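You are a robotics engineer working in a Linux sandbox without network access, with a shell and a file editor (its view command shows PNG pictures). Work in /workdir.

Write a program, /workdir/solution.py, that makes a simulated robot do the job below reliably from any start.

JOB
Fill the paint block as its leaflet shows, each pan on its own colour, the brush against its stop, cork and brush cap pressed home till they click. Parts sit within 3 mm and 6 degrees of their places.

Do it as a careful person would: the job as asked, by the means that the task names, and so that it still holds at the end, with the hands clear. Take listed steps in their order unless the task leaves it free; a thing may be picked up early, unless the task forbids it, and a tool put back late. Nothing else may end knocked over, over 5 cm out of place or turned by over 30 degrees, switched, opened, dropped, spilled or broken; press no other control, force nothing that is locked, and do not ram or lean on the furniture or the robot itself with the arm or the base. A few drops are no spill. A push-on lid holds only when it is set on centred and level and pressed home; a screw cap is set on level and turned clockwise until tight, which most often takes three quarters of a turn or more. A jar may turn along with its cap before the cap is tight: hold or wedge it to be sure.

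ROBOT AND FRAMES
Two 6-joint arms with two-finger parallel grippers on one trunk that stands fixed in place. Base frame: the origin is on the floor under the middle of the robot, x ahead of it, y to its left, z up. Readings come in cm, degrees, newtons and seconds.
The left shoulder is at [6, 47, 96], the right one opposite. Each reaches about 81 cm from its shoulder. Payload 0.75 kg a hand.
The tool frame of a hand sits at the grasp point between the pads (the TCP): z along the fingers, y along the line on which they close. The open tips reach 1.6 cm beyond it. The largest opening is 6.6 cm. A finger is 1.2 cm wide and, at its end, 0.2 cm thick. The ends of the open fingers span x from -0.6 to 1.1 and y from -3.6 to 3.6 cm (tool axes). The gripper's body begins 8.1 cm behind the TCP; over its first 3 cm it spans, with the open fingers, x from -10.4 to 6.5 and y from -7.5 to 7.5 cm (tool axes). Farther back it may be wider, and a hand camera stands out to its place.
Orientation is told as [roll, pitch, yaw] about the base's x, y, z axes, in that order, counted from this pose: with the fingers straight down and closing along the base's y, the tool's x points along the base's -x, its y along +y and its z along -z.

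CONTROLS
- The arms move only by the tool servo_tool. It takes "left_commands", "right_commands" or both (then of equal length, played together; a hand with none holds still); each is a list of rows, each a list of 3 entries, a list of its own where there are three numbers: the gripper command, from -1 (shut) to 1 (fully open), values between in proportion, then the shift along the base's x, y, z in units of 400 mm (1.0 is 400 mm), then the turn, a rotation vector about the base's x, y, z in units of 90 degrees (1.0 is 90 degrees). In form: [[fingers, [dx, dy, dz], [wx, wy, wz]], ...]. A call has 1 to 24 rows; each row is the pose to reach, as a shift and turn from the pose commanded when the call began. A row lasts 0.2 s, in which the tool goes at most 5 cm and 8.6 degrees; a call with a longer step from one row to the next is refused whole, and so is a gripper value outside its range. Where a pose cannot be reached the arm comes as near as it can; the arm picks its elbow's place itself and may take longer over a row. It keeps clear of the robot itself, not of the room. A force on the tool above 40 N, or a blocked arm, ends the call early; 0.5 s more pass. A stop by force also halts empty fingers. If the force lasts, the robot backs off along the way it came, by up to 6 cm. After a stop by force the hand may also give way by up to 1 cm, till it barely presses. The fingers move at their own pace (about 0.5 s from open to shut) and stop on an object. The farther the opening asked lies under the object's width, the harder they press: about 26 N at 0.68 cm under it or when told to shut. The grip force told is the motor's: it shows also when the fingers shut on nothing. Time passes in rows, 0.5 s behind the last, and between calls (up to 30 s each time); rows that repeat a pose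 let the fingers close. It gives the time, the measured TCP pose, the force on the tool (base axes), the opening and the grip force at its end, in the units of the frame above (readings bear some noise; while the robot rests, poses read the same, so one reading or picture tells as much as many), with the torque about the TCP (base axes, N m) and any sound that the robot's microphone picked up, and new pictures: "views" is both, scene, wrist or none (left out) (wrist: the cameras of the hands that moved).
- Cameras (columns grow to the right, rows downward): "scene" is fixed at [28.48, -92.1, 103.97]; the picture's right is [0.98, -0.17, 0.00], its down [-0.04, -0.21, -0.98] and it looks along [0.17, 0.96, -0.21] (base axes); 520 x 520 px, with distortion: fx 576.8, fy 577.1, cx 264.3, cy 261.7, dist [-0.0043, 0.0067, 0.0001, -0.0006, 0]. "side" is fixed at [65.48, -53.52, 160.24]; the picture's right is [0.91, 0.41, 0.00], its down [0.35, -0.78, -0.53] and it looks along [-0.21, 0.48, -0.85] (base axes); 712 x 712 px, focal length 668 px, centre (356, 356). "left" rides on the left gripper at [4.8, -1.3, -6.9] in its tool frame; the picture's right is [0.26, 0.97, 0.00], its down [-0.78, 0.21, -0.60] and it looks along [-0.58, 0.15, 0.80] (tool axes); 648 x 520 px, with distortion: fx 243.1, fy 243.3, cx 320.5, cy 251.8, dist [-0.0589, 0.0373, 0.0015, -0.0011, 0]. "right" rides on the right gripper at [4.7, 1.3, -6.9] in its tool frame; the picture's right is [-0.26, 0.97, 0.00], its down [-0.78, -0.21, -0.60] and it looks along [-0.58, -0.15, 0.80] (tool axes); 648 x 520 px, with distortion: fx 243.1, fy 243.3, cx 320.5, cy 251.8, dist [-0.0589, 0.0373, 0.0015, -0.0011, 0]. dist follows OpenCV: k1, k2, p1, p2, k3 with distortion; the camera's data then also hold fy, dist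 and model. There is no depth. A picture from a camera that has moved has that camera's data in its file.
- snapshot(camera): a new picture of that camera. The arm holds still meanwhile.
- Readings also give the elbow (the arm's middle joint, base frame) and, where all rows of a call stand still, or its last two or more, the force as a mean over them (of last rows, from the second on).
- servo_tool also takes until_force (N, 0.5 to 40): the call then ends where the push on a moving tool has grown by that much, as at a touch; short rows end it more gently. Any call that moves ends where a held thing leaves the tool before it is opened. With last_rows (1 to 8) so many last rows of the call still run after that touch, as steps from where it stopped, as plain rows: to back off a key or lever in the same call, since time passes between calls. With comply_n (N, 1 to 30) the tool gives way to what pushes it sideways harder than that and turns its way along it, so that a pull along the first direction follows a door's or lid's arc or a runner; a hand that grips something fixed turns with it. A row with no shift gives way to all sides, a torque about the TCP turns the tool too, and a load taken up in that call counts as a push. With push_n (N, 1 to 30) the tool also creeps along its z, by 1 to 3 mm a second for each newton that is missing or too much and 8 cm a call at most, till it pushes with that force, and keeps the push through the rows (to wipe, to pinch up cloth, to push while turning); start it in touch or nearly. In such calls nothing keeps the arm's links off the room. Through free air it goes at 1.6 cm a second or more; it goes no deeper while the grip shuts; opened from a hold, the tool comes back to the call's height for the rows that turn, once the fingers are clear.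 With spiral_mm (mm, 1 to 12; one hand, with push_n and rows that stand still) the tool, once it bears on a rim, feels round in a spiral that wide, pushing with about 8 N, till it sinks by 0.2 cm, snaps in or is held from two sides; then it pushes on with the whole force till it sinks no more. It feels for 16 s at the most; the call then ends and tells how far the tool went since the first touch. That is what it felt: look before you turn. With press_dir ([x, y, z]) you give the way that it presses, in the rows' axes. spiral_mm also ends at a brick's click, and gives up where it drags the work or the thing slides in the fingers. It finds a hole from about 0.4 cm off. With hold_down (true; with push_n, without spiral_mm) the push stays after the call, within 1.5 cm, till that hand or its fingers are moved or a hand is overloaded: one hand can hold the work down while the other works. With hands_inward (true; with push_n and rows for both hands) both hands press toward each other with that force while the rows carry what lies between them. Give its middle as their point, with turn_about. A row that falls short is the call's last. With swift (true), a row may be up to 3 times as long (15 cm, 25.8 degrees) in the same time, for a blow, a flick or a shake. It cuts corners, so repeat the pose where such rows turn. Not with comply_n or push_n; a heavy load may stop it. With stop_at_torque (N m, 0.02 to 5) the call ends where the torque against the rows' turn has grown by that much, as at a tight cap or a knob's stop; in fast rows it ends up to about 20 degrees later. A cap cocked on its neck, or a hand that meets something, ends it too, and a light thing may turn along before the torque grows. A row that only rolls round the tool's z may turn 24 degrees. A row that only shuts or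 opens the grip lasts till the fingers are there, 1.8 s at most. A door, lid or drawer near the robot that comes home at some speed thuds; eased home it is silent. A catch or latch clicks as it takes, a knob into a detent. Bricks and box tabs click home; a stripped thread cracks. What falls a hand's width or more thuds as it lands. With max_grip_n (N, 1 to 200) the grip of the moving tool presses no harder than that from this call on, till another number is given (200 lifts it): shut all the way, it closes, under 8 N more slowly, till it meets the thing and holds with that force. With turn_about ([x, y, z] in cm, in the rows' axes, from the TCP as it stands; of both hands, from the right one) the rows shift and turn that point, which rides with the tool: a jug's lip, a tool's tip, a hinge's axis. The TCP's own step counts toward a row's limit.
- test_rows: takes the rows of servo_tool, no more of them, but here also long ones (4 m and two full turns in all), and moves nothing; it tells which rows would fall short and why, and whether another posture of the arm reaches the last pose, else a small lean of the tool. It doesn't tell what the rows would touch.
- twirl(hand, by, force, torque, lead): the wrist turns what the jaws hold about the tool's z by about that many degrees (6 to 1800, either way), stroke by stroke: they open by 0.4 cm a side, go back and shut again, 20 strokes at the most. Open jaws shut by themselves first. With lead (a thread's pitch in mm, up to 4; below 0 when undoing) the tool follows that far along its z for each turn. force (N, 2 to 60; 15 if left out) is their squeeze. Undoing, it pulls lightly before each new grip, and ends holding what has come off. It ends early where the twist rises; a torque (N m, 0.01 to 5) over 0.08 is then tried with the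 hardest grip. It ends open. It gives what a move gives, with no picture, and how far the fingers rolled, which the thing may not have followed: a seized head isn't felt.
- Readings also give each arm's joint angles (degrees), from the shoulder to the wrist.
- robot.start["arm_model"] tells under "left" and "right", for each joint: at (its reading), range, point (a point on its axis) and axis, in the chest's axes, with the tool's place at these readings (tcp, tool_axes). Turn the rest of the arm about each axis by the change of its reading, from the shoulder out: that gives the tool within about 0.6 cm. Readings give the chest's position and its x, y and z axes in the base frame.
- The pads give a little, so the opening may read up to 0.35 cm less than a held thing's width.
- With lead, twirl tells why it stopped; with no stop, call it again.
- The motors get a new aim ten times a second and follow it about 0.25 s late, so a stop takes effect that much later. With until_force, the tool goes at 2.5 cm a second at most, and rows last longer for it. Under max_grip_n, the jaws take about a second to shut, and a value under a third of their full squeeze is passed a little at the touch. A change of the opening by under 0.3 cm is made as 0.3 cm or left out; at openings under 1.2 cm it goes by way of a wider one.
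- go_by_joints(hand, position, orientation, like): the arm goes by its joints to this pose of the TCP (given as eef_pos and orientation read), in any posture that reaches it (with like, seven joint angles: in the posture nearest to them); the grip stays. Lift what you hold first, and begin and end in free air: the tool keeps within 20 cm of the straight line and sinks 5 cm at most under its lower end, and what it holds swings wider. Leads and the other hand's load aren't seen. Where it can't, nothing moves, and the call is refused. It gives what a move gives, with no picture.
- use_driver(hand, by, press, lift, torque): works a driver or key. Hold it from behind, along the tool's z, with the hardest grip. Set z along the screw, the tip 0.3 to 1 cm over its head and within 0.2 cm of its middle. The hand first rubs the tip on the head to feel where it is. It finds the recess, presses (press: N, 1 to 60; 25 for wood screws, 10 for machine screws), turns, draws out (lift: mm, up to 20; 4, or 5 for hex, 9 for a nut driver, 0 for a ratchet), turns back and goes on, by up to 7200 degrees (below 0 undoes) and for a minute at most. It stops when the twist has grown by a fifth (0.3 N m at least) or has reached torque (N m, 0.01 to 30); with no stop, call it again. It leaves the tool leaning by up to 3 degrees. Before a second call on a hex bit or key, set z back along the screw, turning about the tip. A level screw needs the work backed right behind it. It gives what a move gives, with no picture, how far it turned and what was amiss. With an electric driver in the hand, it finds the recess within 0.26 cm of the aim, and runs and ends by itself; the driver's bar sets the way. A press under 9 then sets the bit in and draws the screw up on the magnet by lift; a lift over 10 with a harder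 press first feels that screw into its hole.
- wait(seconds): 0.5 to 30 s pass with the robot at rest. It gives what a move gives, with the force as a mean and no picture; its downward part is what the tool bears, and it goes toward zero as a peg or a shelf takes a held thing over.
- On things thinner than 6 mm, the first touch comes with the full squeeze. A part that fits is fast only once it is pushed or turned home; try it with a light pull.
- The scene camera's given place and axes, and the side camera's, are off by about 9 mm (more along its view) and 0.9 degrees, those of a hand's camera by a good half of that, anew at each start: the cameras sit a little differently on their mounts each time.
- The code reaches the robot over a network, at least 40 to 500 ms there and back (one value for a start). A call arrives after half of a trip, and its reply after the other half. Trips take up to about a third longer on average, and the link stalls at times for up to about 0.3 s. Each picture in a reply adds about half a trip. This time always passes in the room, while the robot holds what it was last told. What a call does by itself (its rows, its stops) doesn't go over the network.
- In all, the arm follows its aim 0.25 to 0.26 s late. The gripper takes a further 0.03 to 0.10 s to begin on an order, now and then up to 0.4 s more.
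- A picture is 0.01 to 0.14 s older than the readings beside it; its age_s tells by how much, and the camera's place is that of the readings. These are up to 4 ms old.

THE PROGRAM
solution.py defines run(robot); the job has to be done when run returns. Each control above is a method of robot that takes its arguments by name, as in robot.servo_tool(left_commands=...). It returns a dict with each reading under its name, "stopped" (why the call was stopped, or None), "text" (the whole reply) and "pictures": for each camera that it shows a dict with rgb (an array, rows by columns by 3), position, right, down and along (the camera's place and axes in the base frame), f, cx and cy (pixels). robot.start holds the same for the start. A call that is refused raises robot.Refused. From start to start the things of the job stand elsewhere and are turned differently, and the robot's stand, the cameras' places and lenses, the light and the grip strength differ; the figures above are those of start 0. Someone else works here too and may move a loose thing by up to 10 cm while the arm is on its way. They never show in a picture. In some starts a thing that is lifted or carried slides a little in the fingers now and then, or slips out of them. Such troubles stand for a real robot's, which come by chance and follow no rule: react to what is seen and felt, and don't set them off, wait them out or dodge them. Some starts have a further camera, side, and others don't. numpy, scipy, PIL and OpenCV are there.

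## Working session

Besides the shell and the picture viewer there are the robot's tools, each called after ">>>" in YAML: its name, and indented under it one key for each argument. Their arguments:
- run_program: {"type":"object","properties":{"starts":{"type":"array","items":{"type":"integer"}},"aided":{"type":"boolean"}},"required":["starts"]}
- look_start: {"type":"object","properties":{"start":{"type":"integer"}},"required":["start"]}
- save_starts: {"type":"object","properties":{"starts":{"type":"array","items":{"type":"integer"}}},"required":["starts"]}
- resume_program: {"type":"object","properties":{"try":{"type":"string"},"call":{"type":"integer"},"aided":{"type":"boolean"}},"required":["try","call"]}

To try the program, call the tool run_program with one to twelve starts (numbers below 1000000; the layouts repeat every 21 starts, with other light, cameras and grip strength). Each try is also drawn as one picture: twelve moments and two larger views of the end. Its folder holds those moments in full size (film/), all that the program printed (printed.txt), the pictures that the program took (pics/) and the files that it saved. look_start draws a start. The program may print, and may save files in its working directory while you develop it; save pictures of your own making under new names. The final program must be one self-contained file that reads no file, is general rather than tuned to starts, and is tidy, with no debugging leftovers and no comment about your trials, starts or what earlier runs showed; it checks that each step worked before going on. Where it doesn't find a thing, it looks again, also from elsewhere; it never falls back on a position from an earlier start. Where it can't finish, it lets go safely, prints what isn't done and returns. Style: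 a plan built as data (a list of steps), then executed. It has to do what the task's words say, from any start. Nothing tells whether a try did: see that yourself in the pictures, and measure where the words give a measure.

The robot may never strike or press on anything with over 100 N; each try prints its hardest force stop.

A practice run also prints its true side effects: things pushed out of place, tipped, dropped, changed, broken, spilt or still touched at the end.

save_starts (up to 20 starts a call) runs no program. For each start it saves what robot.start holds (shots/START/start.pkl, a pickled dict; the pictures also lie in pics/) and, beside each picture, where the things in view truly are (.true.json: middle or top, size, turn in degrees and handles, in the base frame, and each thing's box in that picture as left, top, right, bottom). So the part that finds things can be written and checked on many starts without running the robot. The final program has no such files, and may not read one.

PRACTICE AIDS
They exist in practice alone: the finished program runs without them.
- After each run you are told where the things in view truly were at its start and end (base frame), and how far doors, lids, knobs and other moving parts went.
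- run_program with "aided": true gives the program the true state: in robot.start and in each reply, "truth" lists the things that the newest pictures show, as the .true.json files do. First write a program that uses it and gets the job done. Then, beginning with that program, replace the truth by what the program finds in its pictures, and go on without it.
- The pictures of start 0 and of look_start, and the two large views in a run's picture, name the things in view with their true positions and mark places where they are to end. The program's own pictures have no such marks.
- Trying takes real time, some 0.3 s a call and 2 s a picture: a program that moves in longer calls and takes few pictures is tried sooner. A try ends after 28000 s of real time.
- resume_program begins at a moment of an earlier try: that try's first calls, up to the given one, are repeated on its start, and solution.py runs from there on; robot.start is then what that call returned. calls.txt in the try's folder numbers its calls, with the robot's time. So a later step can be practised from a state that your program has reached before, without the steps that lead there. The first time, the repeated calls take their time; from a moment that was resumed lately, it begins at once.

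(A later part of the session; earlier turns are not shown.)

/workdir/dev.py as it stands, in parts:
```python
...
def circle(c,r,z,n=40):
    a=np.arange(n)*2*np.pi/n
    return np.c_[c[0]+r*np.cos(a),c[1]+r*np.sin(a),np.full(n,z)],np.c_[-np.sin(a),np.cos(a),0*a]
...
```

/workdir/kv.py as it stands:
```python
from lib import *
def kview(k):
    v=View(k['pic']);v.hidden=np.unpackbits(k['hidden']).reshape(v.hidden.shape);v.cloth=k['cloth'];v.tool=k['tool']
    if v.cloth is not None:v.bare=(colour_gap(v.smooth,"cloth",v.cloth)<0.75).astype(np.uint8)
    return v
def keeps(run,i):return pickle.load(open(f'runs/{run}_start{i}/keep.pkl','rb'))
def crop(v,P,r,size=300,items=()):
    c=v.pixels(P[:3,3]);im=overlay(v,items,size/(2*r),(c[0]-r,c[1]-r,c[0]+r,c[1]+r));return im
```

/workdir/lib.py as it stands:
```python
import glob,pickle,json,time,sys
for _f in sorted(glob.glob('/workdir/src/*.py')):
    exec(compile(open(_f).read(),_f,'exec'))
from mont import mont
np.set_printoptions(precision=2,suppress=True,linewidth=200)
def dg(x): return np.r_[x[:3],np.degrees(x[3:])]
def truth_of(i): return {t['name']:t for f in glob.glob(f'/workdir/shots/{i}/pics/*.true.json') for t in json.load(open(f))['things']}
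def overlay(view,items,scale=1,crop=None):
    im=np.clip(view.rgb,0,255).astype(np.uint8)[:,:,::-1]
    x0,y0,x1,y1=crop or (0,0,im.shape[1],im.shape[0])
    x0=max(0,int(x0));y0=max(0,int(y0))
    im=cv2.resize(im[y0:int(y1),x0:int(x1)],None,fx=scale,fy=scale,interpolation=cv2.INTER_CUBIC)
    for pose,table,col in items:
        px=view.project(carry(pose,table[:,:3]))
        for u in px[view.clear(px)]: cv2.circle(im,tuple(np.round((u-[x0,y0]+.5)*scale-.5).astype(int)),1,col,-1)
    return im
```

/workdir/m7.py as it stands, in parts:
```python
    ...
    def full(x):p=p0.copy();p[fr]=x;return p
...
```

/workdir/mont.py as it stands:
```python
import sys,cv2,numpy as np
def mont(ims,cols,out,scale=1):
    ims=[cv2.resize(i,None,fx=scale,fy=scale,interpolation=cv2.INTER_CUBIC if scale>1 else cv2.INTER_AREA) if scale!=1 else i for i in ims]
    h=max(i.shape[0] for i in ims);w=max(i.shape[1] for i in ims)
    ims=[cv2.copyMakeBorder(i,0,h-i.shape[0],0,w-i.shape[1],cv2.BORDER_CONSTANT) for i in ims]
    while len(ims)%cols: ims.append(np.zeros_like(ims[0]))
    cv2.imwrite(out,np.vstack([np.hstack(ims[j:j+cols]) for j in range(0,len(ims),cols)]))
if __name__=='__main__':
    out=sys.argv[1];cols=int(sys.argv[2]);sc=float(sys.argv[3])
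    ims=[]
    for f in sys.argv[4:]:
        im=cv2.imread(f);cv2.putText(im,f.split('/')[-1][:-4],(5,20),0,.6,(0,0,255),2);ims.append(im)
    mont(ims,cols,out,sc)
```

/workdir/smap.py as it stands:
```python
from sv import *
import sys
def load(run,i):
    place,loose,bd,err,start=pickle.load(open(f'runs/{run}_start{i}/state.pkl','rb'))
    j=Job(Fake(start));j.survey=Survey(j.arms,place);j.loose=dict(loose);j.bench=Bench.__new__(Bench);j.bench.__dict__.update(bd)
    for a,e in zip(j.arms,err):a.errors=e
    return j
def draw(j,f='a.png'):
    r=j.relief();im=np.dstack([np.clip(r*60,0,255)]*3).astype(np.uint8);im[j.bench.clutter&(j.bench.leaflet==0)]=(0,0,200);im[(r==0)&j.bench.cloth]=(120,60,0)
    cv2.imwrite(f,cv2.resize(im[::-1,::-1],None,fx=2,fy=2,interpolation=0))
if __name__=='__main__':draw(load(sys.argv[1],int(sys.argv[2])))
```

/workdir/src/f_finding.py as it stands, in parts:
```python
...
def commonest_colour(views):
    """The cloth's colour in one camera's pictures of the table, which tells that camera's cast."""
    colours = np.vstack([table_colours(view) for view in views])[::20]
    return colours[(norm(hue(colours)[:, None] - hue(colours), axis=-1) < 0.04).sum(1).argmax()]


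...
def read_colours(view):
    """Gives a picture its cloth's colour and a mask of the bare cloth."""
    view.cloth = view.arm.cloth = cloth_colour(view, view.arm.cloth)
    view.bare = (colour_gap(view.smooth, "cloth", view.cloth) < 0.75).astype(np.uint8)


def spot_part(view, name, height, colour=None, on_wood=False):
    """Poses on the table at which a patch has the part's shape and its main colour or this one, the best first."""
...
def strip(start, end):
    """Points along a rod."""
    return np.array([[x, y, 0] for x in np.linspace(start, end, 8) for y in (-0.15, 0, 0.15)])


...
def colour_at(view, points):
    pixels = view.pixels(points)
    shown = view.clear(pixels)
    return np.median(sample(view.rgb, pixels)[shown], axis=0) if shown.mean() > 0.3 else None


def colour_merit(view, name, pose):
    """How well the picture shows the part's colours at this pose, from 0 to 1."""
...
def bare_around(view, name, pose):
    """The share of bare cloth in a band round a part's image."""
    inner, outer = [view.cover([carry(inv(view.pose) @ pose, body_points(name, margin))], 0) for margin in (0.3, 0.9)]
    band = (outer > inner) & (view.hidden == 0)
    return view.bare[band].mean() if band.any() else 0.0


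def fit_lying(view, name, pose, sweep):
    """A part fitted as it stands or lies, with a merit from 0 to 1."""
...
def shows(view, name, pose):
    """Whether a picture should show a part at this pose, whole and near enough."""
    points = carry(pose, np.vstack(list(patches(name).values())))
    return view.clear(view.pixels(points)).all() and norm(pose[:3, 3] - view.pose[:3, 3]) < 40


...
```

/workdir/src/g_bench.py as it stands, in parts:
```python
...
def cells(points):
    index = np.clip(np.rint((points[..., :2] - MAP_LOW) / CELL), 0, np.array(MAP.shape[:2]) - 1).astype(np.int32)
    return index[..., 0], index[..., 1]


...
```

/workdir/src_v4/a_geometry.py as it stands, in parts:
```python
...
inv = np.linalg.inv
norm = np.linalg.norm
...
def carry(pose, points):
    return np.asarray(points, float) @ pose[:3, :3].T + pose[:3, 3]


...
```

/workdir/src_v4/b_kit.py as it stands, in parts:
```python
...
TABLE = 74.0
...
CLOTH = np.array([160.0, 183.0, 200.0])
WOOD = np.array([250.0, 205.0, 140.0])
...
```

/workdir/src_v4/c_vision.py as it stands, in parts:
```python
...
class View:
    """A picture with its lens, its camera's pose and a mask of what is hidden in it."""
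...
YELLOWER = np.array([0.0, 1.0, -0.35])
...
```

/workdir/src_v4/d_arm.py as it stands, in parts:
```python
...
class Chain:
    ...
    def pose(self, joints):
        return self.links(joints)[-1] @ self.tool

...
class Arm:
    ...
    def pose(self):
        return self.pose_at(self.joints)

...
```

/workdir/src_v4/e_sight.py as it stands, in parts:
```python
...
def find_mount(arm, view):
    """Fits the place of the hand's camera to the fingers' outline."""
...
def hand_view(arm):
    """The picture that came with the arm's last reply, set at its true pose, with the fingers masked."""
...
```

```bash
cd /workdir && grep -n YELLOWER src/*.py | head; cat > z1.py <<'EOF'
# features of all lying-cap fits in kept search pictures of aided runs
from smap import *
from kv import kview,keeps,crop
rows=[]
for run in sys.argv[2:]:
  for i in list(range(10))[int(sys.argv[1])::2]:
    try:K=keeps(run,i);j=load(run,i)
    except Exception as e:continue
    last=None
    groups={}
    for k in K:
        if k['tag']=='search' and k['cloth'] is not None:groups.setdefault(k['n'],[]).append(k)
    for n,ks in groups.items():
        tr=[k['truth'][0] for k in ks if k.get('truth')]
        T=np.array(tr[0]['centre']) if tr else None
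        for q,k in enumerate(ks):
            v=kview(k)
            for p in spot_part(v,'cap',TABLE+.65):
                f=fit_lying(v,'cap',p,.7)
                if f.merit<.2:continue
                c=colour_at(v,carry(f.world,strip(-1.5,1.5)))
                if c is None:continue
                t=(c+5)*CLOTH/v.cloth
                rows.append(dict(run=run,i=i,n=n,q=q,P=f.world,T=T,tilt=tr[0]['tilt'] if tr else None,merit=f.merit,share=f.share,loose=f.loose_share,shown=f.shown,col=colour_merit(v,'cap',f.world),bare=bare_around(v,'cap',f.world),yel=t@YELLOWER/t.sum(),c=c,cloth=v.cloth,dist=norm(v.pose[:3,3]-f.world[:3,3]),clutter=j.bench.clutter[cells(f.world[:3,3])],brush0=j.loose.get('brush'),inblock=carry(inv(k['block']),f.world[:3,3])))
pickle.dump(rows,open(f'z1_{sys.argv[1]}.pkl','wb'))
EOF
(timeout 550 python z1.py 0 031 032 033 & timeout 550 python z1.py 1 031 032 033; wait); python - <<'EOF'
import pickle,numpy as np
np.set_printoptions(precision=1,suppress=True)
R=pickle.load(open('/workdir/z1_0.pkl','rb'))+pickle.load(open('/workdir/z1_1.pkl','rb'))
print(len(R))
tr=[r for r in R if r['T'] is not None and np.linalg.norm(r['P'][:2,3]-r['T'][:2])<1.2]
fa=[r for r in R if r['T'] is None or np.linalg.norm(r['P'][:2,3]-r['T'][:2])>2.5]
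for nm,S in(('true',tr),('false',fa)):
    print(nm,len(S))
    for k in('merit','share','col','bare','yel','dist'):print('  ',k,np.round(np.percentile([r[k] for r in S],[0,5,25,50,75,95,100]),3).tolist())
for r in sorted(fa,key=lambda r:-r['merit'])[:45]:
    print(r['run'],r['i'],r['n'],r['q'],r['P'][:2,3],'T',None if r['T'] is None else r['T'][:2],*[f"{k} {r[k]:.2f}" for k in('merit','share','col','bare')],f"yel {r['yel']:.3f} d {r['dist']:.0f}",r['c'],r['clutter'],round(np.linalg.norm(r['brush0'][:2,3]-r['P'][:2,3]),1))
EOF
```

```text
src/c_vision.py:188:YELLOWER = np.array([0.0, 1.0, -0.35])
src/c_vision.py:303:    table = [flank_edges([(-2.05, 0.65), (1.9, 0.65)], eye, -YELLOWER)] * 2
src/c_vision.py:305:        table.append(hoop_edges(2.1 * end, radius, eye, -end * YELLOWER, 10, -1 if end * eye[0] > 2.1 else 1))
src/f_finding.py:100:        like *= np.interp(tints @ YELLOWER / tints.sum(-1), (0.265, 0.29), (0.3, 1))
795
true 107
   merit [0.213, 0.234, 0.285, 0.326, 0.459, 0.762, 0.909]
   share [0.426, 0.559, 0.632, 0.676, 0.794, 1.0, 1.0]
   col [0.85, 0.918, 0.936, 0.953, 0.97, 0.988, 0.998]
   bare [0.452, 0.466, 0.551, 0.618, 0.729, 1.0, 1.0]
   yel [0.273, 0.283, 0.29, 0.298, 0.302, 0.306, 0.307]
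   dist [13.13, 22.527, 24.36, 26.217, 28.04, 30.253, 41.529]
false 630
   merit [0.2, 0.204, 0.219, 0.244, 0.295, 0.388, 0.573]
   share [0.224, 0.279, 0.338, 0.416, 0.515, 0.632, 0.871]
   col [0.563, 0.763, 0.908, 0.95, 0.974, 0.996, 1.0]
   bare [0.477, 0.543, 0.644, 0.739, 0.775, 0.925, 1.0]
   yel [0.222, 0.255, 0.267, 0.282, 0.307, 0.322, 0.339]
   dist [8.906, 25.71, 30.336, 33.987, 38.675, 43.583, 53.907]Traceback (most recent call last):
  File "<stdin>", line 11, in <module>
TypeError: 'NoneType' object is not subscriptable
```

```bash
cd /workdir && cat > z2.py <<'EOF'
import pickle,numpy as np
np.set_printoptions(precision=1,suppress=True)
R=pickle.load(open('/workdir/z1_0.pkl','rb'))+pickle.load(open('/workdir/z1_1.pkl','rb'))
tr=[r for r in R if r['T'] is not None and np.linalg.norm(r['P'][:2,3]-r['T'][:2])<1.2]
fa=[r for r in R if r['T'] is None or np.linalg.norm(r['P'][:2,3]-r['T'][:2])>2.5]
def show(r):print(r['run'],r['i'],r['n'],r['q'],r['P'][:2,3],'T',None if r['T'] is None else r['T'][:2],*[f"{k} {r[k]:.2f}" for k in('merit','share','col','bare')],f"yel {r['yel']:.3f} d {r['dist']:.0f}",r['c'].astype(int),int(r['clutter']),r['brush0'] is not None and round(np.linalg.norm(r['brush0'][:2,3]-r['P'][:2,3]),1),r['inblock'][:2])
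for r in sorted(fa,key=lambda r:-r['merit'])[:50]:show(r)
print()
for r in tr:
    if abs(r['inblock'][0])>12.6 or abs(r['inblock'][1])>10.8:show(r)
EOF
python z2.py
```

```text
033 4 167 0 [65.7 24.6] T [41.5 -0.7] merit 0.57 share 0.66 col 0.98 bare 0.83 yel 0.308 d 54 [252 244 137] 0 False [-19.3  20.5]
033 4 117 0 [65.3 24.6] T [44.9 -0.6] merit 0.52 share 0.62 col 0.98 bare 0.82 yel 0.313 d 50 [253 253 140] 0 False [-19.4  20. ]
032 4 114 0 [65.3 24.6] T [44.4 -0.8] merit 0.50 share 0.59 col 0.97 bare 0.82 yel 0.308 d 50 [251 242 135] 0 False [-19.   20.4]
033 4 364 0 [ 64.6 -24.9] T [40.4 -7. ] merit 0.49 share 0.67 col 0.91 bare 0.94 yel 0.276 d 40 [132  95  51] 0 False [30.1 17.7]
033 4 342 0 [ 64.3 -24.8] T [40.4 -7. ] merit 0.47 share 0.72 col 0.95 bare 0.93 yel 0.279 d 40 [123  90  48] 0 False [30.2 17.1]
032 8 169 4 [ 50.4 -60.8] T [41.1 -1.7] merit 0.45 share 0.79 col 0.86 bare 0.93 yel 0.317 d 38 [134 105  41] 1 False [63.5 -0. ]
033 4 192 0 [65.3 24.6] T [44.3 -0.4] merit 0.45 share 0.56 col 0.97 bare 0.79 yel 0.307 d 51 [252 237 131] 0 False [-19.4  20. ]
033 4 281 2 [ 63.8 -25.1] T [40.4 -7. ] merit 0.45 share 0.54 col 0.95 bare 0.82 yel 0.270 d 40 [116  87  51] 0 False [30.4 16.8]
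033 4 257 2 [65.1 23.6] T [40.4 -7. ] merit 0.44 share 0.62 col 0.97 bare 0.75 yel 0.306 d 43 [190 170  90] 0 False [-18.1  20. ]
033 4 335 2 [ 63.9 -25.3] T [40.4 -7. ] merit 0.44 share 0.56 col 0.95 bare 0.79 yel 0.269 d 40 [125  93  54] 0 False [30.4 16.9]
032 4 180 4 [ 64.7 -24.9] T [41.5 -0.9] merit 0.43 share 0.60 col 0.93 bare 0.96 yel 0.266 d 41 [137 101  61] 0 False [30.5 17.2]
033 5 251 0 [ 56.  -29.4] T [ 45.4 -11.8] merit 0.43 share 0.63 col 0.77 bare 0.84 yel 0.258 d 29 [214 173 121] 1 False [28.2 10. ]
033 4 222 0 [ 64.5 -24.9] T [40.4 -7. ] merit 0.43 share 0.55 col 0.92 bare 0.91 yel 0.269 d 40 [131  95  54] 0 False [30.1 17.6]
033 5 1000 3 [61.6 22. ] T [ 45.4 -11.8] merit 0.43 share 0.53 col 1.00 bare 0.79 yel 0.298 d 39 [253 253 154] 0 False [-23.3  15.9]
033 4 267 0 [ 64.7 -24.7] T [40.4 -7. ] merit 0.43 share 0.71 col 0.92 bare 0.95 yel 0.273 d 41 [172 129  74] 0 False [30.  17.7]
033 4 321 0 [ 64.6 -24.9] T [40.4 -7. ] merit 0.43 share 0.67 col 0.95 bare 0.96 yel 0.275 d 40 [153 112  63] 0 False [30.  17.6]
033 5 360 3 [61.1 22.4] T [ 45.4 -11.8] merit 0.42 share 0.44 col 0.99 bare 0.87 yel 0.306 d 39 [252 250 143] 0 False [-23.6  15.4]
033 5 260 3 [60.7 22.6] T [ 45.4 -11.8] merit 0.42 share 0.46 col 0.99 bare 0.87 yel 0.316 d 38 [253 252 134] 0 False [-23.8  15.1]
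033 8 251 4 [ 50.3 -60.6] T [ 35.5 -16.9] merit 0.42 share 0.67 col 0.86 bare 0.82 yel 0.323 d 38 [139 110  41] 1 False [63.3 -0.6]
033 4 356 2 [ 63.8 -25.1] T [40.4 -7. ] merit 0.41 share 0.53 col 0.94 bare 0.80 yel 0.274 d 40 [115  88  50] 0 False [30.4 16.6]
033 4 236 2 [ 63.7 -25.1] T [40.4 -7. ] merit 0.41 share 0.50 col 0.96 bare 0.81 yel 0.271 d 40 [113  84  48] 0 False [30.3 16.8]
033 4 364 0 [ 51.  -51.5] T [40.4 -7. ] merit 0.41 share 0.81 col 0.82 bare 1.00 yel 0.325 d 33 [134 107  41] 1 False [56.2  3.2]
033 8 279 0 [ 50.3 -60.9] T [ 35.5 -16.9] merit 0.40 share 0.56 col 0.80 bare 0.85 yel 0.324 d 38 [133 105  38] 1 False [63.7 -0.6]
032 6 323 1 [69.4 11.9] T [39.  13.2] merit 0.40 share 0.41 col 0.98 bare 0.93 yel 0.222 d 38 [255 255 242] 0 False [-11.7  23.2]
033 5 836 0 [ 56.2 -23.9] T [ 45.4 -11.8] merit 0.40 share 0.68 col 0.74 bare 0.79 yel 0.257 d 33 [204 168 120] 1 False [22.6 10.3]
033 4 243 0 [ 64.6 -24.8] T [40.4 -7. ] merit 0.40 share 0.66 col 0.93 bare 0.98 yel 0.273 d 41 [168 125  71] 0 False [30.2 17.3]
033 6 150 1 [51.6 17.6] T [45.5 -5.4] merit 0.40 share 0.43 col 0.97 bare 0.92 yel 0.314 d 43 [252 237 126] 0 False [-16.8   4.6]
033 4 321 0 [ 51.  -51.3] T [40.4 -7. ] merit 0.40 share 0.87 col 0.86 bare 1.00 yel 0.326 d 33 [121  97  36] 1 False [56.   3.1]
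033 5 488 0 [ 56.3 -23.8] T [ 45.4 -11.8] merit 0.39 share 0.62 col 0.76 bare 0.80 yel 0.259 d 33 [198 165 116] 1 False [22.6 10.4]
033 5 657 0 [34.5  7.1] T [ 45.4 -11.8] merit 0.39 share 0.83 col 0.90 bare 0.92 yel 0.259 d 33 [102  79  52] 0 False [ -8.4 -11.3]
033 5 797 0 [34.4  6.6] T [ 45.4 -11.8] merit 0.39 share 0.81 col 0.90 bare 0.91 yel 0.259 d 32 [99 77 51] 0 False [ -7.9 -11.3]
033 0 389 1 [ 52.7 -56.3] T [39.6 -7.9] merit 0.39 share 0.50 col 0.97 bare 0.78 yel 0.313 d 37 [155 128  58] 1 False [55.9 16.7]
033 8 257 0 [ 50.1 -60.7] T [ 35.5 -16.9] merit 0.39 share 0.51 col 0.98 bare 0.85 yel 0.300 d 38 [120  98  46] 1 False [63.4 -0.8]
033 5 369 0 [ 56.  -29.6] T [ 45.4 -11.8] merit 0.39 share 0.69 col 0.71 bare 0.77 yel 0.256 d 33 [208 176 128] 1 False [28.4 10.2]
033 3 220 0 [ 42. -20.] T [ 39.7 -13. ] merit 0.38 share 0.49 col 0.87 bare 0.84 yel 0.262 d 9 [126 103  70] 0 False [20.6 -3.8]
033 4 267 0 [ 50.7 -46.1] T [40.4 -7. ] merit 0.38 share 0.55 col 0.92 bare 1.00 yel 0.290 d 31 [188 157  88] 1 False [50.9  3. ]
033 4 243 0 [ 52.6 -46.1] T [40.4 -7. ] merit 0.38 share 0.50 col 0.91 bare 0.94 yel 0.289 d 32 [231 201 118] 1 False [51.   4.3]
033 5 583 0 [ 56.2 -29.8] T [ 45.4 -11.8] merit 0.38 share 0.62 col 0.78 bare 0.77 yel 0.259 d 31 [195 160 112] 1 False [28.5 10.3]
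032 6 323 1 [69.3 -1.2] T [39.  13.2] merit 0.38 share 0.38 col 0.99 bare 0.92 yel 0.223 d 45 [255 254 240] 0 False [ 1.4 23.7]
033 5 869 3 [61.  22.2] T [ 45.4 -11.8] merit 0.37 share 0.38 col 0.98 bare 0.92 yel 0.304 d 38 [247 240 136] 0 False [-23.5  15.2]
033 5 203 3 [61.1 22.4] T [ 45.3 -12. ] merit 0.37 share 0.38 col 0.98 bare 0.92 yel 0.300 d 39 [249 238 138] 0 False [-23.6  15.4]
033 4 227 1 [53.9 12.7] T [40.4 -7. ] merit 0.37 share 0.54 col 0.79 bare 0.88 yel 0.258 d 27 [197 153  99] 0 False [-7.8  8.2]
033 5 434 0 [ 56.  -29.6] T [ 45.4 -11.8] merit 0.37 share 0.66 col 0.69 bare 0.79 yel 0.254 d 33 [210 177 131] 1 False [28.4 10.1]
033 5 941 0 [ 55.9 -29.7] T [ 45.4 -11.8] merit 0.37 share 0.62 col 0.77 bare 0.77 yel 0.256 d 32 [220 180 128] 1 False [28.4 10. ]
033 4 330 1 [51.8 14.5] T [40.4 -7. ] merit 0.37 share 0.60 col 0.84 bare 0.81 yel 0.256 d 29 [117  89  58] 0 False [-9.7  6.2]
033 5 429 3 [61.2 22.7] T [ 45.4 -11.8] merit 0.37 share 0.46 col 1.00 bare 0.78 yel 0.299 d 39 [253 253 154] 0 False [-23.8  15.5]
033 8 257 3 [54.6 -4.6] T [ 35.5 -16.9] merit 0.37 share 0.62 col 0.91 bare 0.69 yel 0.259 d 31 [254 219 153] 0 False [7.9 8.4]
033 6 176 1 [51.7 17.1] T [ 40.7 -10. ] merit 0.36 share 0.44 col 0.98 bare 0.81 yel 0.304 d 47 [253 240 139] 0 False [-16.4   4.6]
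033 5 524 3 [61.  22.4] T [ 45.4 -11.8] merit 0.36 share 0.37 col 0.99 bare 0.92 yel 0.304 d 39 [252 253 148] 0 False [-23.6  15.4]
033 4 342 0 [ 51.  -51.4] T [40.4 -7. ] merit 0.36 share 0.86 col 0.84 bare 1.00 yel 0.329 d 33 [120  97  35] 1 False [56.1  2.8]

032 8 139 0 [ 44.7 -30.9] T [ 44.8 -30.5] merit 0.59 share 0.62 col 0.95 bare 1.00 yel 0.302 d 28 [254 223 116] 0 False [33.2 -3.5]
032 8 139 1 [ 44.7 -30.8] T [ 44.8 -30.5] merit 0.85 share 0.87 col 0.98 bare 1.00 yel 0.298 d 31 [236 193  96] 0 False [33.2 -3.5]
033 0 195 3 [ 40.9 -12.8] T [ 40.2 -12.2] merit 0.45 share 0.63 col 0.99 bare 0.74 yel 0.299 d 24 [254 252 151] 0 False [15.1 -2.8]
033 2 237 0 [ 35.5 -12. ] T [ 35.3 -11.9] merit 0.49 share 0.90 col 0.94 bare 0.65 yel 0.300 d 26 [232 197 103] 0 False [14.4 -8.7]
033 2 237 3 [ 35.8 -12.2] T [ 35.3 -11.9] merit 0.22 share 0.63 col 0.95 bare 0.52 yel 0.293 d 22 [251 226 132] 0 False [14.5 -8.4]
033 8 199 1 [ 35.3 -17.1] T [ 35.5 -16.9] merit 0.21 share 0.65 col 0.99 bare 0.50 yel 0.273 d 28 [253 245 167] 0 False [ 18.8 -11.9]
033 8 218 0 [ 35.3 -17.1] T [ 35.5 -16.9] merit 0.28 share 1.00 col 0.85 bare 0.50 yel 0.282 d 18 [231 202 121] 0 False [ 18.5 -12. ]
033 8 225 3 [ 35.3 -17. ] T [ 35.5 -16.9] merit 0.21 share 0.81 col 0.98 bare 0.46 yel 0.301 d 23 [250 212 108] 0 False [ 18.5 -12. ]
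033 8 239 0 [ 35.2 -17.2] T [ 35.5 -16.9] merit 0.23 share 0.97 col 0.94 bare 0.45 yel 0.298 d 23 [233 200 105] 0 False [ 18.6 -12.1]
033 8 239 3 [ 35.5 -17.1] T [ 35.5 -16.9] merit 0.24 share 0.68 col 0.95 bare 0.52 yel 0.295 d 25 [255 226 126] 0 False [ 18.5 -11.8]
033 8 271 0 [ 35.2 -17.2] T [ 35.5 -16.9] merit 0.26 share 1.00 col 0.99 bare 0.46 yel 0.301 d 23 [208 169  82] 0 False [ 18.8 -12. ]
033 8 279 3 [ 35.3 -17. ] T [ 35.5 -16.9] merit 0.24 share 0.94 col 0.97 bare 0.46 yel 0.304 d 23 [249 210 104] 0 False [ 18.7 -11.9]
033 8 293 0 [ 35.2 -17.1] T [ 35.5 -16.9] merit 0.25 share 1.00 col 0.97 bare 0.46 yel 0.301 d 23 [235 204 106] 0 False [ 18.8 -12. ]
033 8 315 0 [ 35.2 -17.1] T [ 35.5 -16.9] merit 0.25 share 1.00 col 0.99 bare 0.45 yel 0.301 d 23 [214 176  87] 0 False [ 18.8 -12. ]
032 1 85 3 [ 51.8 -15. ] T [ 51.5 -15. ] merit 0.60 share 0.65 col 0.93 bare 1.00 yel 0.302 d 34 [162 129  61] 0 9.2 [17.6  6.2]
032 1 85 4 [ 51.6 -15. ] T [ 51.5 -15. ] merit 0.82 share 0.84 col 0.98 bare 1.00 yel 0.302 d 35 [177 140  68] 0 9.0 [17.6  6. ]
032 1 85 6 [ 51.8 -15. ] T [ 51.5 -15. ] merit 0.70 share 0.71 col 0.99 bare 1.00 yel 0.302 d 23 [213 170  84] 0 9.1 [17.6  6.1]
032 1 85 7 [ 51.9 -15. ] T [ 51.5 -15. ] merit 0.91 share 0.97 col 0.94 bare 1.00 yel 0.301 d 29 [225 187  97] 0 9.2 [17.6  6.2]
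032 5 120 0 [ 44.3 -32.8] T [ 44.5 -32.5] merit 0.65 share 0.74 col 0.89 bare 1.00 yel 0.287 d 27 [234 208 126] 0 False [31.6 -1.8]
032 5 120 1 [ 44.2 -32.8] T [ 44.5 -32.5] merit 0.62 share 0.68 col 0.92 bare 1.00 yel 0.289 d 29 [241 215 130] 0 False [31.6 -1.8]
032 9 194 0 [ 43.8 -17.7] T [ 43.5 -17.6] merit 0.44 share 0.65 col 0.96 bare 0.73 yel 0.302 d 26 [200 153  71] 0 False [12.9 -3.6]
032 9 194 1 [ 43.9 -17.7] T [ 43.5 -17.6] merit 0.38 share 0.57 col 0.93 bare 0.73 yel 0.303 d 29 [200 155  73] 0 False [12.8 -3.6]
033 1 102 0 [ 51.5 -14.1] T [ 51.1 -14.2] merit 0.83 share 0.88 col 0.94 bare 1.00 yel 0.292 d 28 [250 217 127] 0 False [16.8  5.8]
033 1 102 1 [ 51.6 -14.1] T [ 51.1 -14.2] merit 0.91 share 0.97 col 0.93 bare 1.00 yel 0.295 d 30 [238 202 113] 0 False [16.8  5.9]
033 1 173 0 [ 45.8 -11.5] T [ 45.5 -11.6] merit 0.47 share 0.56 col 0.96 bare 0.83 yel 0.303 d 26 [213 175  88] 0 False [14.3  0.1]
033 1 173 1 [ 45.7 -11.6] T [ 45.5 -11.6] merit 0.58 share 0.68 col 0.96 bare 0.84 yel 0.298 d 29 [203 169  90] 0 False [14.4  0. ]
033 1 193 0 [ 51.1 -12.4] T [ 50.7 -12.5] merit 0.58 share 0.62 col 0.94 bare 1.00 yel 0.291 d 27 [249 217 128] 0 False [15.1  5.4]
033 1 193 1 [ 51.1 -12.3] T [ 50.7 -12.5] merit 0.77 share 0.82 col 0.93 bare 1.00 yel 0.292 d 30 [237 203 116] 0 False [15.1  5.4]
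033 3 32 0 [ 56.9 -17. ] T [ 57.1 -16.9] merit 0.70 share 0.74 col 0.95 bare 1.00 yel 0.280 d 41 [254 233 152] 0 False [17.6 -1.8]
033 3 32 1 [ 56.9 -17.1] T [ 57.1 -16.9] merit 0.74 share 0.79 col 0.94 bare 1.00 yel 0.283 d 42 [255 231 147] 0 False [17.7 -1.8]
033 3 219 0 [ 39.7 -13. ] T [ 39.7 -13. ] merit 0.31 share 0.66 col 0.99 bare 0.58 yel 0.299 d 27 [192 168  92] 0 False [13.6 -6.1]
033 3 219 1 [ 39.7 -13. ] T [ 39.7 -13. ] merit 0.32 share 1.00 col 0.86 bare 0.52 yel 0.282 d 30 [209 190 122] 0 False [13.6 -6.1]
033 9 185 0 [ 49.2 -19.9] T [ 48.8 -19.8] merit 0.63 share 0.65 col 0.98 bare 0.98 yel 0.301 d 27 [206 164  81] 0 False [15.4  1.4]
033 9 185 1 [ 49.2 -19.9] T [ 48.8 -19.8] merit 0.62 share 0.63 col 0.98 bare 0.98 yel 0.302 d 30 [209 166  81] 0 False [15.4  1.5]
```

```bash
cd /workdir && ls runs/029_start106/ runs/029_start106/pics | head -40; cat runs/029_start106/pics/$(ls runs/029_start106/pics | grep json | head -1) | head -c 700; echo; cat src/e_sight.py; cat sv.py | head -40
```

```text
runs/029_start106/:
calls.txt
dev.txt
film
film.png
keep.pkl
moves.pkl
pics
printed.txt
solution.py
state.pkl

runs/029_start106/pics:
000_left.json
000_left.png
000_right.json
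000_right.png
000_scene.json
000_scene.png
000_side.json
000_side.png
002_left.json
002_left.png
004_left.json
004_left.png
005_left.json
005_left.png
007_left.json
007_left.png
010_right.json
010_right.png
011_right.json
011_right.png
013_right.json
013_right.png
014_right.json
014_right.png
016_right.json
016_right.png
018_right.json
{"position": [34.69, 21.8, 105.9], "right": [-0.2543, 0.967, 0.0106], "down": [0.782, 0.1992, 0.5905], "along": [0.5691, 0.1585, -0.8069], "f": 243.1, "cx": 320.5, "cy": 251.8, "fy": 243.3, "dist": [-0.0589, 0.0373, 0.0015, -0.0011, 0], "model": "radial", "age_s": 0.071}
# ---------------------------------------------------------------- seeing with the hands' cameras

# How far an arm's errors usually go; the waist makes up for part of the forearm's roll.
ERROR_SPREAD = np.diag(np.r_[np.radians([0.45, 0.4, 0.4, 3.5, 1.6, 1.8]), [0.12] * 3, np.radians([0.3, 0.3, 0.5]),
                             [0.4, 0.4, 0.2], np.radians([0.4, 0.4, 0.1])])
ERROR_SPREAD[0, 3] = -0.3 * ERROR_SPREAD[3, 3]
UNLIKELY = 150                                          # a squared miss, in usual amounts


def find_mount(arm, view):
    """Fits the place of the hand's camera to the fingers' outline."""
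    expected, table = inv(arm.drawn_mount), finger_outline(arm.reading("grip_width"))
    start = best_of(view, swept(expected, np.eye(3), [1.5, 1.5, 2.2], [0.12, 0.12, 0.25]), table)
    fit = Fit(view, lambda eye: table, expected, spread_of(np.eye(3), [0.5, 0.5, 0.7], [0.3] * 3),
              [5, 3, 2, 2], start)
    return inv(fit.pose), fit.share


def settle(view):
    """Sets a hand's picture at its true pose, as far as that is known by now."""
    view.tool = view.arm.pose_at(view.joints)
    view.pose = view.tool @ view.arm.mount


def hand_view(arm):
    """The picture that came with the arm's last reply, set at its true pose, with the fingers masked."""
    view = View(arm.reply["pictures"][arm.side])
    joints = arm.chain.solve(view.pose @ inv(arm.drawn_mount), arm.joints)
    view.arm, view.joints = arm, arm.joints if joints is None else joints
    settle(view)
    for corners in finger_corners(arm.reading("grip_width")):
        back, near, far, edge = view.project(carry(inv(arm.mount), corners))
        polygon = np.array([near + unit(back - near) * 900, near, far, far + unit(edge - far) * 900])
        cv2.fillPoly(view.hidden, [np.rint(polygon).astype(np.int32)], 1)
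    view.hidden = cv2.dilate(view.hidden, np.ones((7, 7), np.uint8))
    return view


class Survey:
    """A Kalman filter over both arms' errors and the block's place (x, y, yaw)."""

    def __init__(self, arms, place):
        self.arms, self.place = arms, np.array(place, float)
        self.covariance = block_diag(*[ERROR_SPREAD @ ERROR_SPREAD.T] * len(arms), np.diag([3, 3, 0.2]) ** 2)

    @property
    def block(self):
        return block_at(self.place)

    def loosen(self, cm):
        """The block may have been shifted by about this much."""
        self.covariance[-3:, -3:] += np.diag([cm, cm, cm / 8]) ** 2

    def update(self, view, fit, shift=0.0):
        """Takes in a fit of the block, unless it is too far from what was expected; tells which."""
        self.loosen(shift)
        arm = view.arm
        first = 18 * self.arms.index(arm)
        used = np.r_[first:first + 18, -3:0]
        prior = np.concatenate([a.errors for a in self.arms] + [self.place])
        noise = fit.covariance + np.diag([0.01] * 3 + [0.001] * 3) ** 2

        def miss(state):
            camera = arm.pose_at(view.joints, state[first:first + 18]) @ arm.mount
            return gap(fit.pose, inv(camera) @ block_at(state[-3:]))

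        state = prior
        for _ in range(3):
            now, slopes = miss(state), np.zeros((6, len(state)))
            slopes[:, used] = np.array([(miss(state + 1e-4 * e) - now) / 1e-4 for e in np.eye(len(state))[used]]).T
            surprise = -now - slopes @ (prior - state)
            weight = inv(slopes @ self.covariance @ slopes.T + noise)
            gain = self.covariance @ slopes.T @ weight
            state = prior + gain @ surprise
        if surprise @ weight @ surprise > UNLIKELY:
            return False
        self.covariance = self.covariance - gain @ slopes @ self.covariance
        for each, errors in zip(self.arms, state[:-3].reshape(-1, 18)):
            each.errors = errors
        self.place = state[-3:]
        settle(view)
        return True


def block_at(place):
    return flat(place[0], place[1], TABLE + BLOCK_HEIGHT, place[2])
from lib import *
class Fake:
    def __init__(s,start):s.start=start
def load(i,run='015'):
    start,LOG,T=pickle.load(open(f'runs/{run}_start{i}/log.pkl','rb'));r=Fake(start)
    return {s:Arm(r,s) for s in('left','right')},LOG,T
STARTS=[11,14,18,7,8,10,13,26,22,24,36]
if __name__=='__main__':
    A,LOG,T=load(7)
    mont([r['pictures'][s]['rgb'][:,:,::-1].copy() for t,s,r in LOG if t=='survey'],4,'my/g1.png',.6)
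def calibrated(i):
    A,LOG,T=load(i);views=[]
    for t,s,r in LOG:
        a=A[s];a.note(r)
        if a.mount is a.drawn_mount:a.mount,_=find_mount(a,View(r['pictures'][s]))
        v=hand_view(a);v.arm=a;v.tag=t;views.append(v)
    v,f=search_block([v for v in views if v.tag=='survey']);S=Survey(list(A.values()),place_of(v.pose@f.pose))
    for v in views:
        v.pose=v.arm.pose_at(v.joints)@v.arm.mount
        f=fit_block(v,S.block,slack=2.)
        if f.share<.85:
            p=spot_block(v);p[2]=S.place[2]
            if norm(p-S.place)<8:f=fit_block(v,block_at(p),slack=2.)
        if f.share>.85 and f.count>150:S.update(v.arm,v,f)
    for v in views:v.pose=v.arm.pose_at(v.joints)@v.arm.mount
    return A,S,views,T
NAMES={**{c:c+' paint pan' for c in PAINT},'dish':'white mixing dish','pot':'teal water pot','cork':'cork stopper','brush':'pocket brush','cap':'brass brush cap'}
def cached(i):
    import os
    f=f'my/cal{i}.pkl'
    if not os.path.exists(f):
        A,S,views,T=calibrated(i)
        pickle.dump((S.place,[(dict(rgb=v.rgb.astype(np.uint8),f=v.focal[0],fy=v.focal[1],cx=v.centre[0],cy=v.centre[1],dist=v.dist,right=v.pose[:3,0],down=v.pose[:3,1],along=v.pose[:3,2],position=v.pose[:3,3]),v.hidden,v.tag) for v in views],T),open(f,'wb'))
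    place,vs,T=pickle.load(open(f,'rb'));views=[]
    for d,h,t in vs:v=View(d);v.hidden=h;v.tag=t;views.append(v)
    return place,views,T
```

```bash
cd /workdir && cat > lv.py <<'EOF'
from smap import *
from PIL import Image
def look_views(run,i,count=16):
    j=load(run,i);vs=[]
    for f in sorted(glob.glob(f'runs/{run}_start{i}/pics/*_left.png')+glob.glob(f'runs/{run}_start{i}/pics/*_right.png'))[2:2+count]:
        d=json.load(open(f[:-3]+'json'));d['rgb']=np.array(Image.open(f).convert('RGB'));arm=j.left if 'left' in f else j.right
        arm.reply=dict(arm.reply,pictures={arm.side:d})
        if arm.mount is arm.drawn_mount:
            m,s=find_mount(arm,View(d));arm.mount=m if s>.7 else arm.mount
        v=hand_view(arm);arm.joints=v.joints;vs.append(v)
    for a in j.arms:a.cloth=commonest_colour([v for v in vs[:8] if v.arm is a])
    for v in vs:read_colours(v)
    return j,vs
EOF
cat > z3.py <<'EOF'
from lv import *
rows=[]
for d in sorted(glob.glob('runs/02[345679]_start*/state.pkl'))[int(sys.argv[1])::2]:
    run,i=d[5:8],int(d.split('start')[1].split('/')[0])
    try:j,vs=look_views(run,i)
    except Exception as e:print(d,e);continue
    P=j.loose.get('cap')
    if P is None:continue
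    for q,v in enumerate(vs):
        if not shows(v,'cap',P):continue
        f=fit_lying(v,'cap',P,1.0);c=colour_at(v,carry(f.world,strip(-1.5,1.5)))
        if c is None:continue
        t=(c+5)*CLOTH/v.cloth
        rows.append(dict(run=run,i=i,q=q,merit=f.merit,share=f.share,col=colour_merit(v,'cap',f.world),bare=bare_around(v,'cap',f.world),yel=t@YELLOWER/t.sum(),c=c,cloth=v.cloth,dist=norm(v.pose[:3,3]-f.world[:3,3])))
pickle.dump(rows,open(f'z3_{sys.argv[1]}.pkl','wb'))
EOF
(timeout 550 python z3.py 0 & timeout 550 python z3.py 1; wait); python - <<'EOF'
import pickle,numpy as np
R=pickle.load(open('/workdir/z3_0.pkl','rb'))+pickle.load(open('/workdir/z3_1.pkl','rb'))
print(len(R));S=[r for r in R if r['merit']>.4];print(len(S))
for k in('merit','share','col','bare','yel','dist'):print('  ',k,np.round(np.percentile([r[k] for r in S],[0,1,5,25,50,75,95,100]),3).tolist())
for r in sorted(S,key=lambda r:r['yel'])[:25]:print(r['run'],r['i'],r['q'],*[f"{k} {r[k]:.2f}" for k in('merit','share','col','bare')],f"yel {r['yel']:.3f} d {r['dist']:.0f}",r['c'].astype(int),r['cloth'].astype(int))
EOF
```

```text
252
245
   merit [0.429, 0.507, 0.559, 0.632, 0.742, 0.859, 0.947, 0.989]
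   share [0.529, 0.574, 0.618, 0.676, 0.783, 0.926, 1.0, 1.0]
   col [0.757, 0.776, 0.858, 0.93, 0.957, 0.978, 0.995, 0.999]
   bare [0.572, 0.735, 0.954, 1.0, 1.0, 1.0, 1.0, 1.0]
   yel [0.236, 0.259, 0.274, 0.288, 0.295, 0.3, 0.304, 0.312]
   dist [19.797, 21.142, 22.736, 27.064, 31.657, 35.143, 39.057, 40.042]
029 116 6 merit 0.61 share 0.62 col 0.98 bare 1.00 yel 0.236 d 34 [254 254 222] [201 223 233]
025 87 13 merit 0.52 share 0.68 col 0.77 bare 1.00 yel 0.240 d 28 [254 254 218] [163 180 189]
029 110 7 merit 0.59 share 0.63 col 0.93 bare 1.00 yel 0.259 d 34 [237 238 192] [149 175 197]
025 87 10 merit 0.50 share 0.64 col 0.78 bare 1.00 yel 0.259 d 25 [252 247 189] [147 159 165]
023 52 5 merit 0.64 share 0.65 col 1.00 bare 1.00 yel 0.260 d 29 [254 255 192] [168 196 209]
029 116 13 merit 0.62 share 0.63 col 0.99 bare 1.00 yel 0.263 d 37 [254 254 190] [188 213 225]
025 71 4 merit 0.55 share 0.60 col 0.92 bare 1.00 yel 0.265 d 25 [232 228 166] [164 182 188]
029 116 5 merit 0.62 share 0.63 col 0.98 bare 1.00 yel 0.269 d 22 [254 251 180] [186 207 218]
029 116 7 merit 0.95 share 0.97 col 0.98 bare 1.00 yel 0.270 d 39 [254 246 174] [183 203 214]
029 115 5 merit 0.76 share 0.76 col 0.99 bare 1.00 yel 0.270 d 29 [255 254 187] [183 204 219]
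029 111 7 merit 0.59 share 0.76 col 0.78 bare 1.00 yel 0.271 d 36 [227 206 139] [155 178 191]
024 79 5 merit 0.70 share 0.71 col 1.00 bare 1.00 yel 0.273 d 27 [255 253 180] [207 230 243]
026 105 11 merit 0.61 share 0.69 col 0.95 bare 1.00 yel 0.274 d 23 [244 244 170] [142 162 172]
026 95 13 merit 0.57 share 0.60 col 0.94 bare 1.00 yel 0.275 d 38 [226 249 179] [153 202 229]
025 89 7 merit 0.58 share 0.59 col 0.99 bare 1.00 yel 0.276 d 35 [252 245 176] [152 172 191]
026 95 6 merit 0.62 share 0.63 col 0.98 bare 1.00 yel 0.276 d 33 [252 239 155] [153 173 178]
023 67 7 merit 0.51 share 0.63 col 0.81 bare 1.00 yel 0.276 d 30 [224 213 146] [149 162 171]
029 116 4 merit 0.73 share 0.94 col 0.78 bare 1.00 yel 0.276 d 29 [221 200 129] [173 193 203]
026 103 6 merit 0.76 share 0.76 col 0.99 bare 1.00 yel 0.276 d 29 [255 253 171] [173 194 200]
026 105 3 merit 0.59 share 0.59 col 1.00 bare 1.00 yel 0.277 d 40 [254 253 173] [169 184 191]
029 111 4 merit 0.79 share 0.82 col 0.96 bare 1.00 yel 0.278 d 26 [251 235 153] [184 211 225]
027 44 7 merit 0.59 share 0.72 col 0.82 bare 1.00 yel 0.278 d 31 [225 197 120] [156 175 180]
025 87 6 merit 0.78 share 0.82 col 0.94 bare 1.00 yel 0.279 d 26 [240 229 153] [152 165 174]
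027 40 13 merit 0.61 share 0.68 col 0.91 bare 0.97 yel 0.280 d 35 [250 221 139] [129 149 163]
026 103 13 merit 0.58 share 0.62 col 0.94 bare 1.00 yel 0.280 d 35 [248 229 143] [146 163 168]
```

```bash
cd /workdir && cat > z4.py <<'EOF'
from lib import *
R=[r for r in pickle.load(open('z3_0.pkl','rb'))+pickle.load(open('z3_1.pkl','rb')) if r['merit']>.4]
Z=pickle.load(open('z1_0.pkl','rb'))+pickle.load(open('z1_1.pkl','rb'))
tr=[r for r in Z if r['T'] is not None and norm(r['P'][:2,3]-r['T'][:2])<1.2]
fa=[r for r in Z if r['T'] is None or norm(r['P'][:2,3]-r['T'][:2])>2.5]
im=np.full((800,1000,3),255,np.uint8)
def xy(r):
    t=(r['c']+5)*CLOTH/r['cloth'];t=t/t.sum();return t
for S,col in((fa,(0,0,255)),(R,(0,160,0)),(tr,(255,0,0))):
    for r in S:
        t=xy(r);cv2.circle(im,(int((t[0]-.3)*4000),int(800-(t[1]-.3)*7000)),2 if r['merit']<.3 else 4,col,1)
for x in np.arange(.3,.55,.05):cv2.putText(im,f'{x:.2f}',(int((x-.3)*4000),790),0,.5,(0,0,0))
for y in np.arange(.32,.41,.02):cv2.putText(im,f'{y:.2f}',(0,int(800-(y-.3)*7000)),0,.5,(0,0,0))
t=(WOOD+5)/(WOOD+5).sum();print(t);cv2.circle(im,(int((t[0]-.3)*4000),int(800-(t[1]-.3)*7000)),8,(0,0,0),2)
cv2.imwrite('a.png',im)
EOF
python z4.py
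```

```text
[0.42 0.34 0.24]
```

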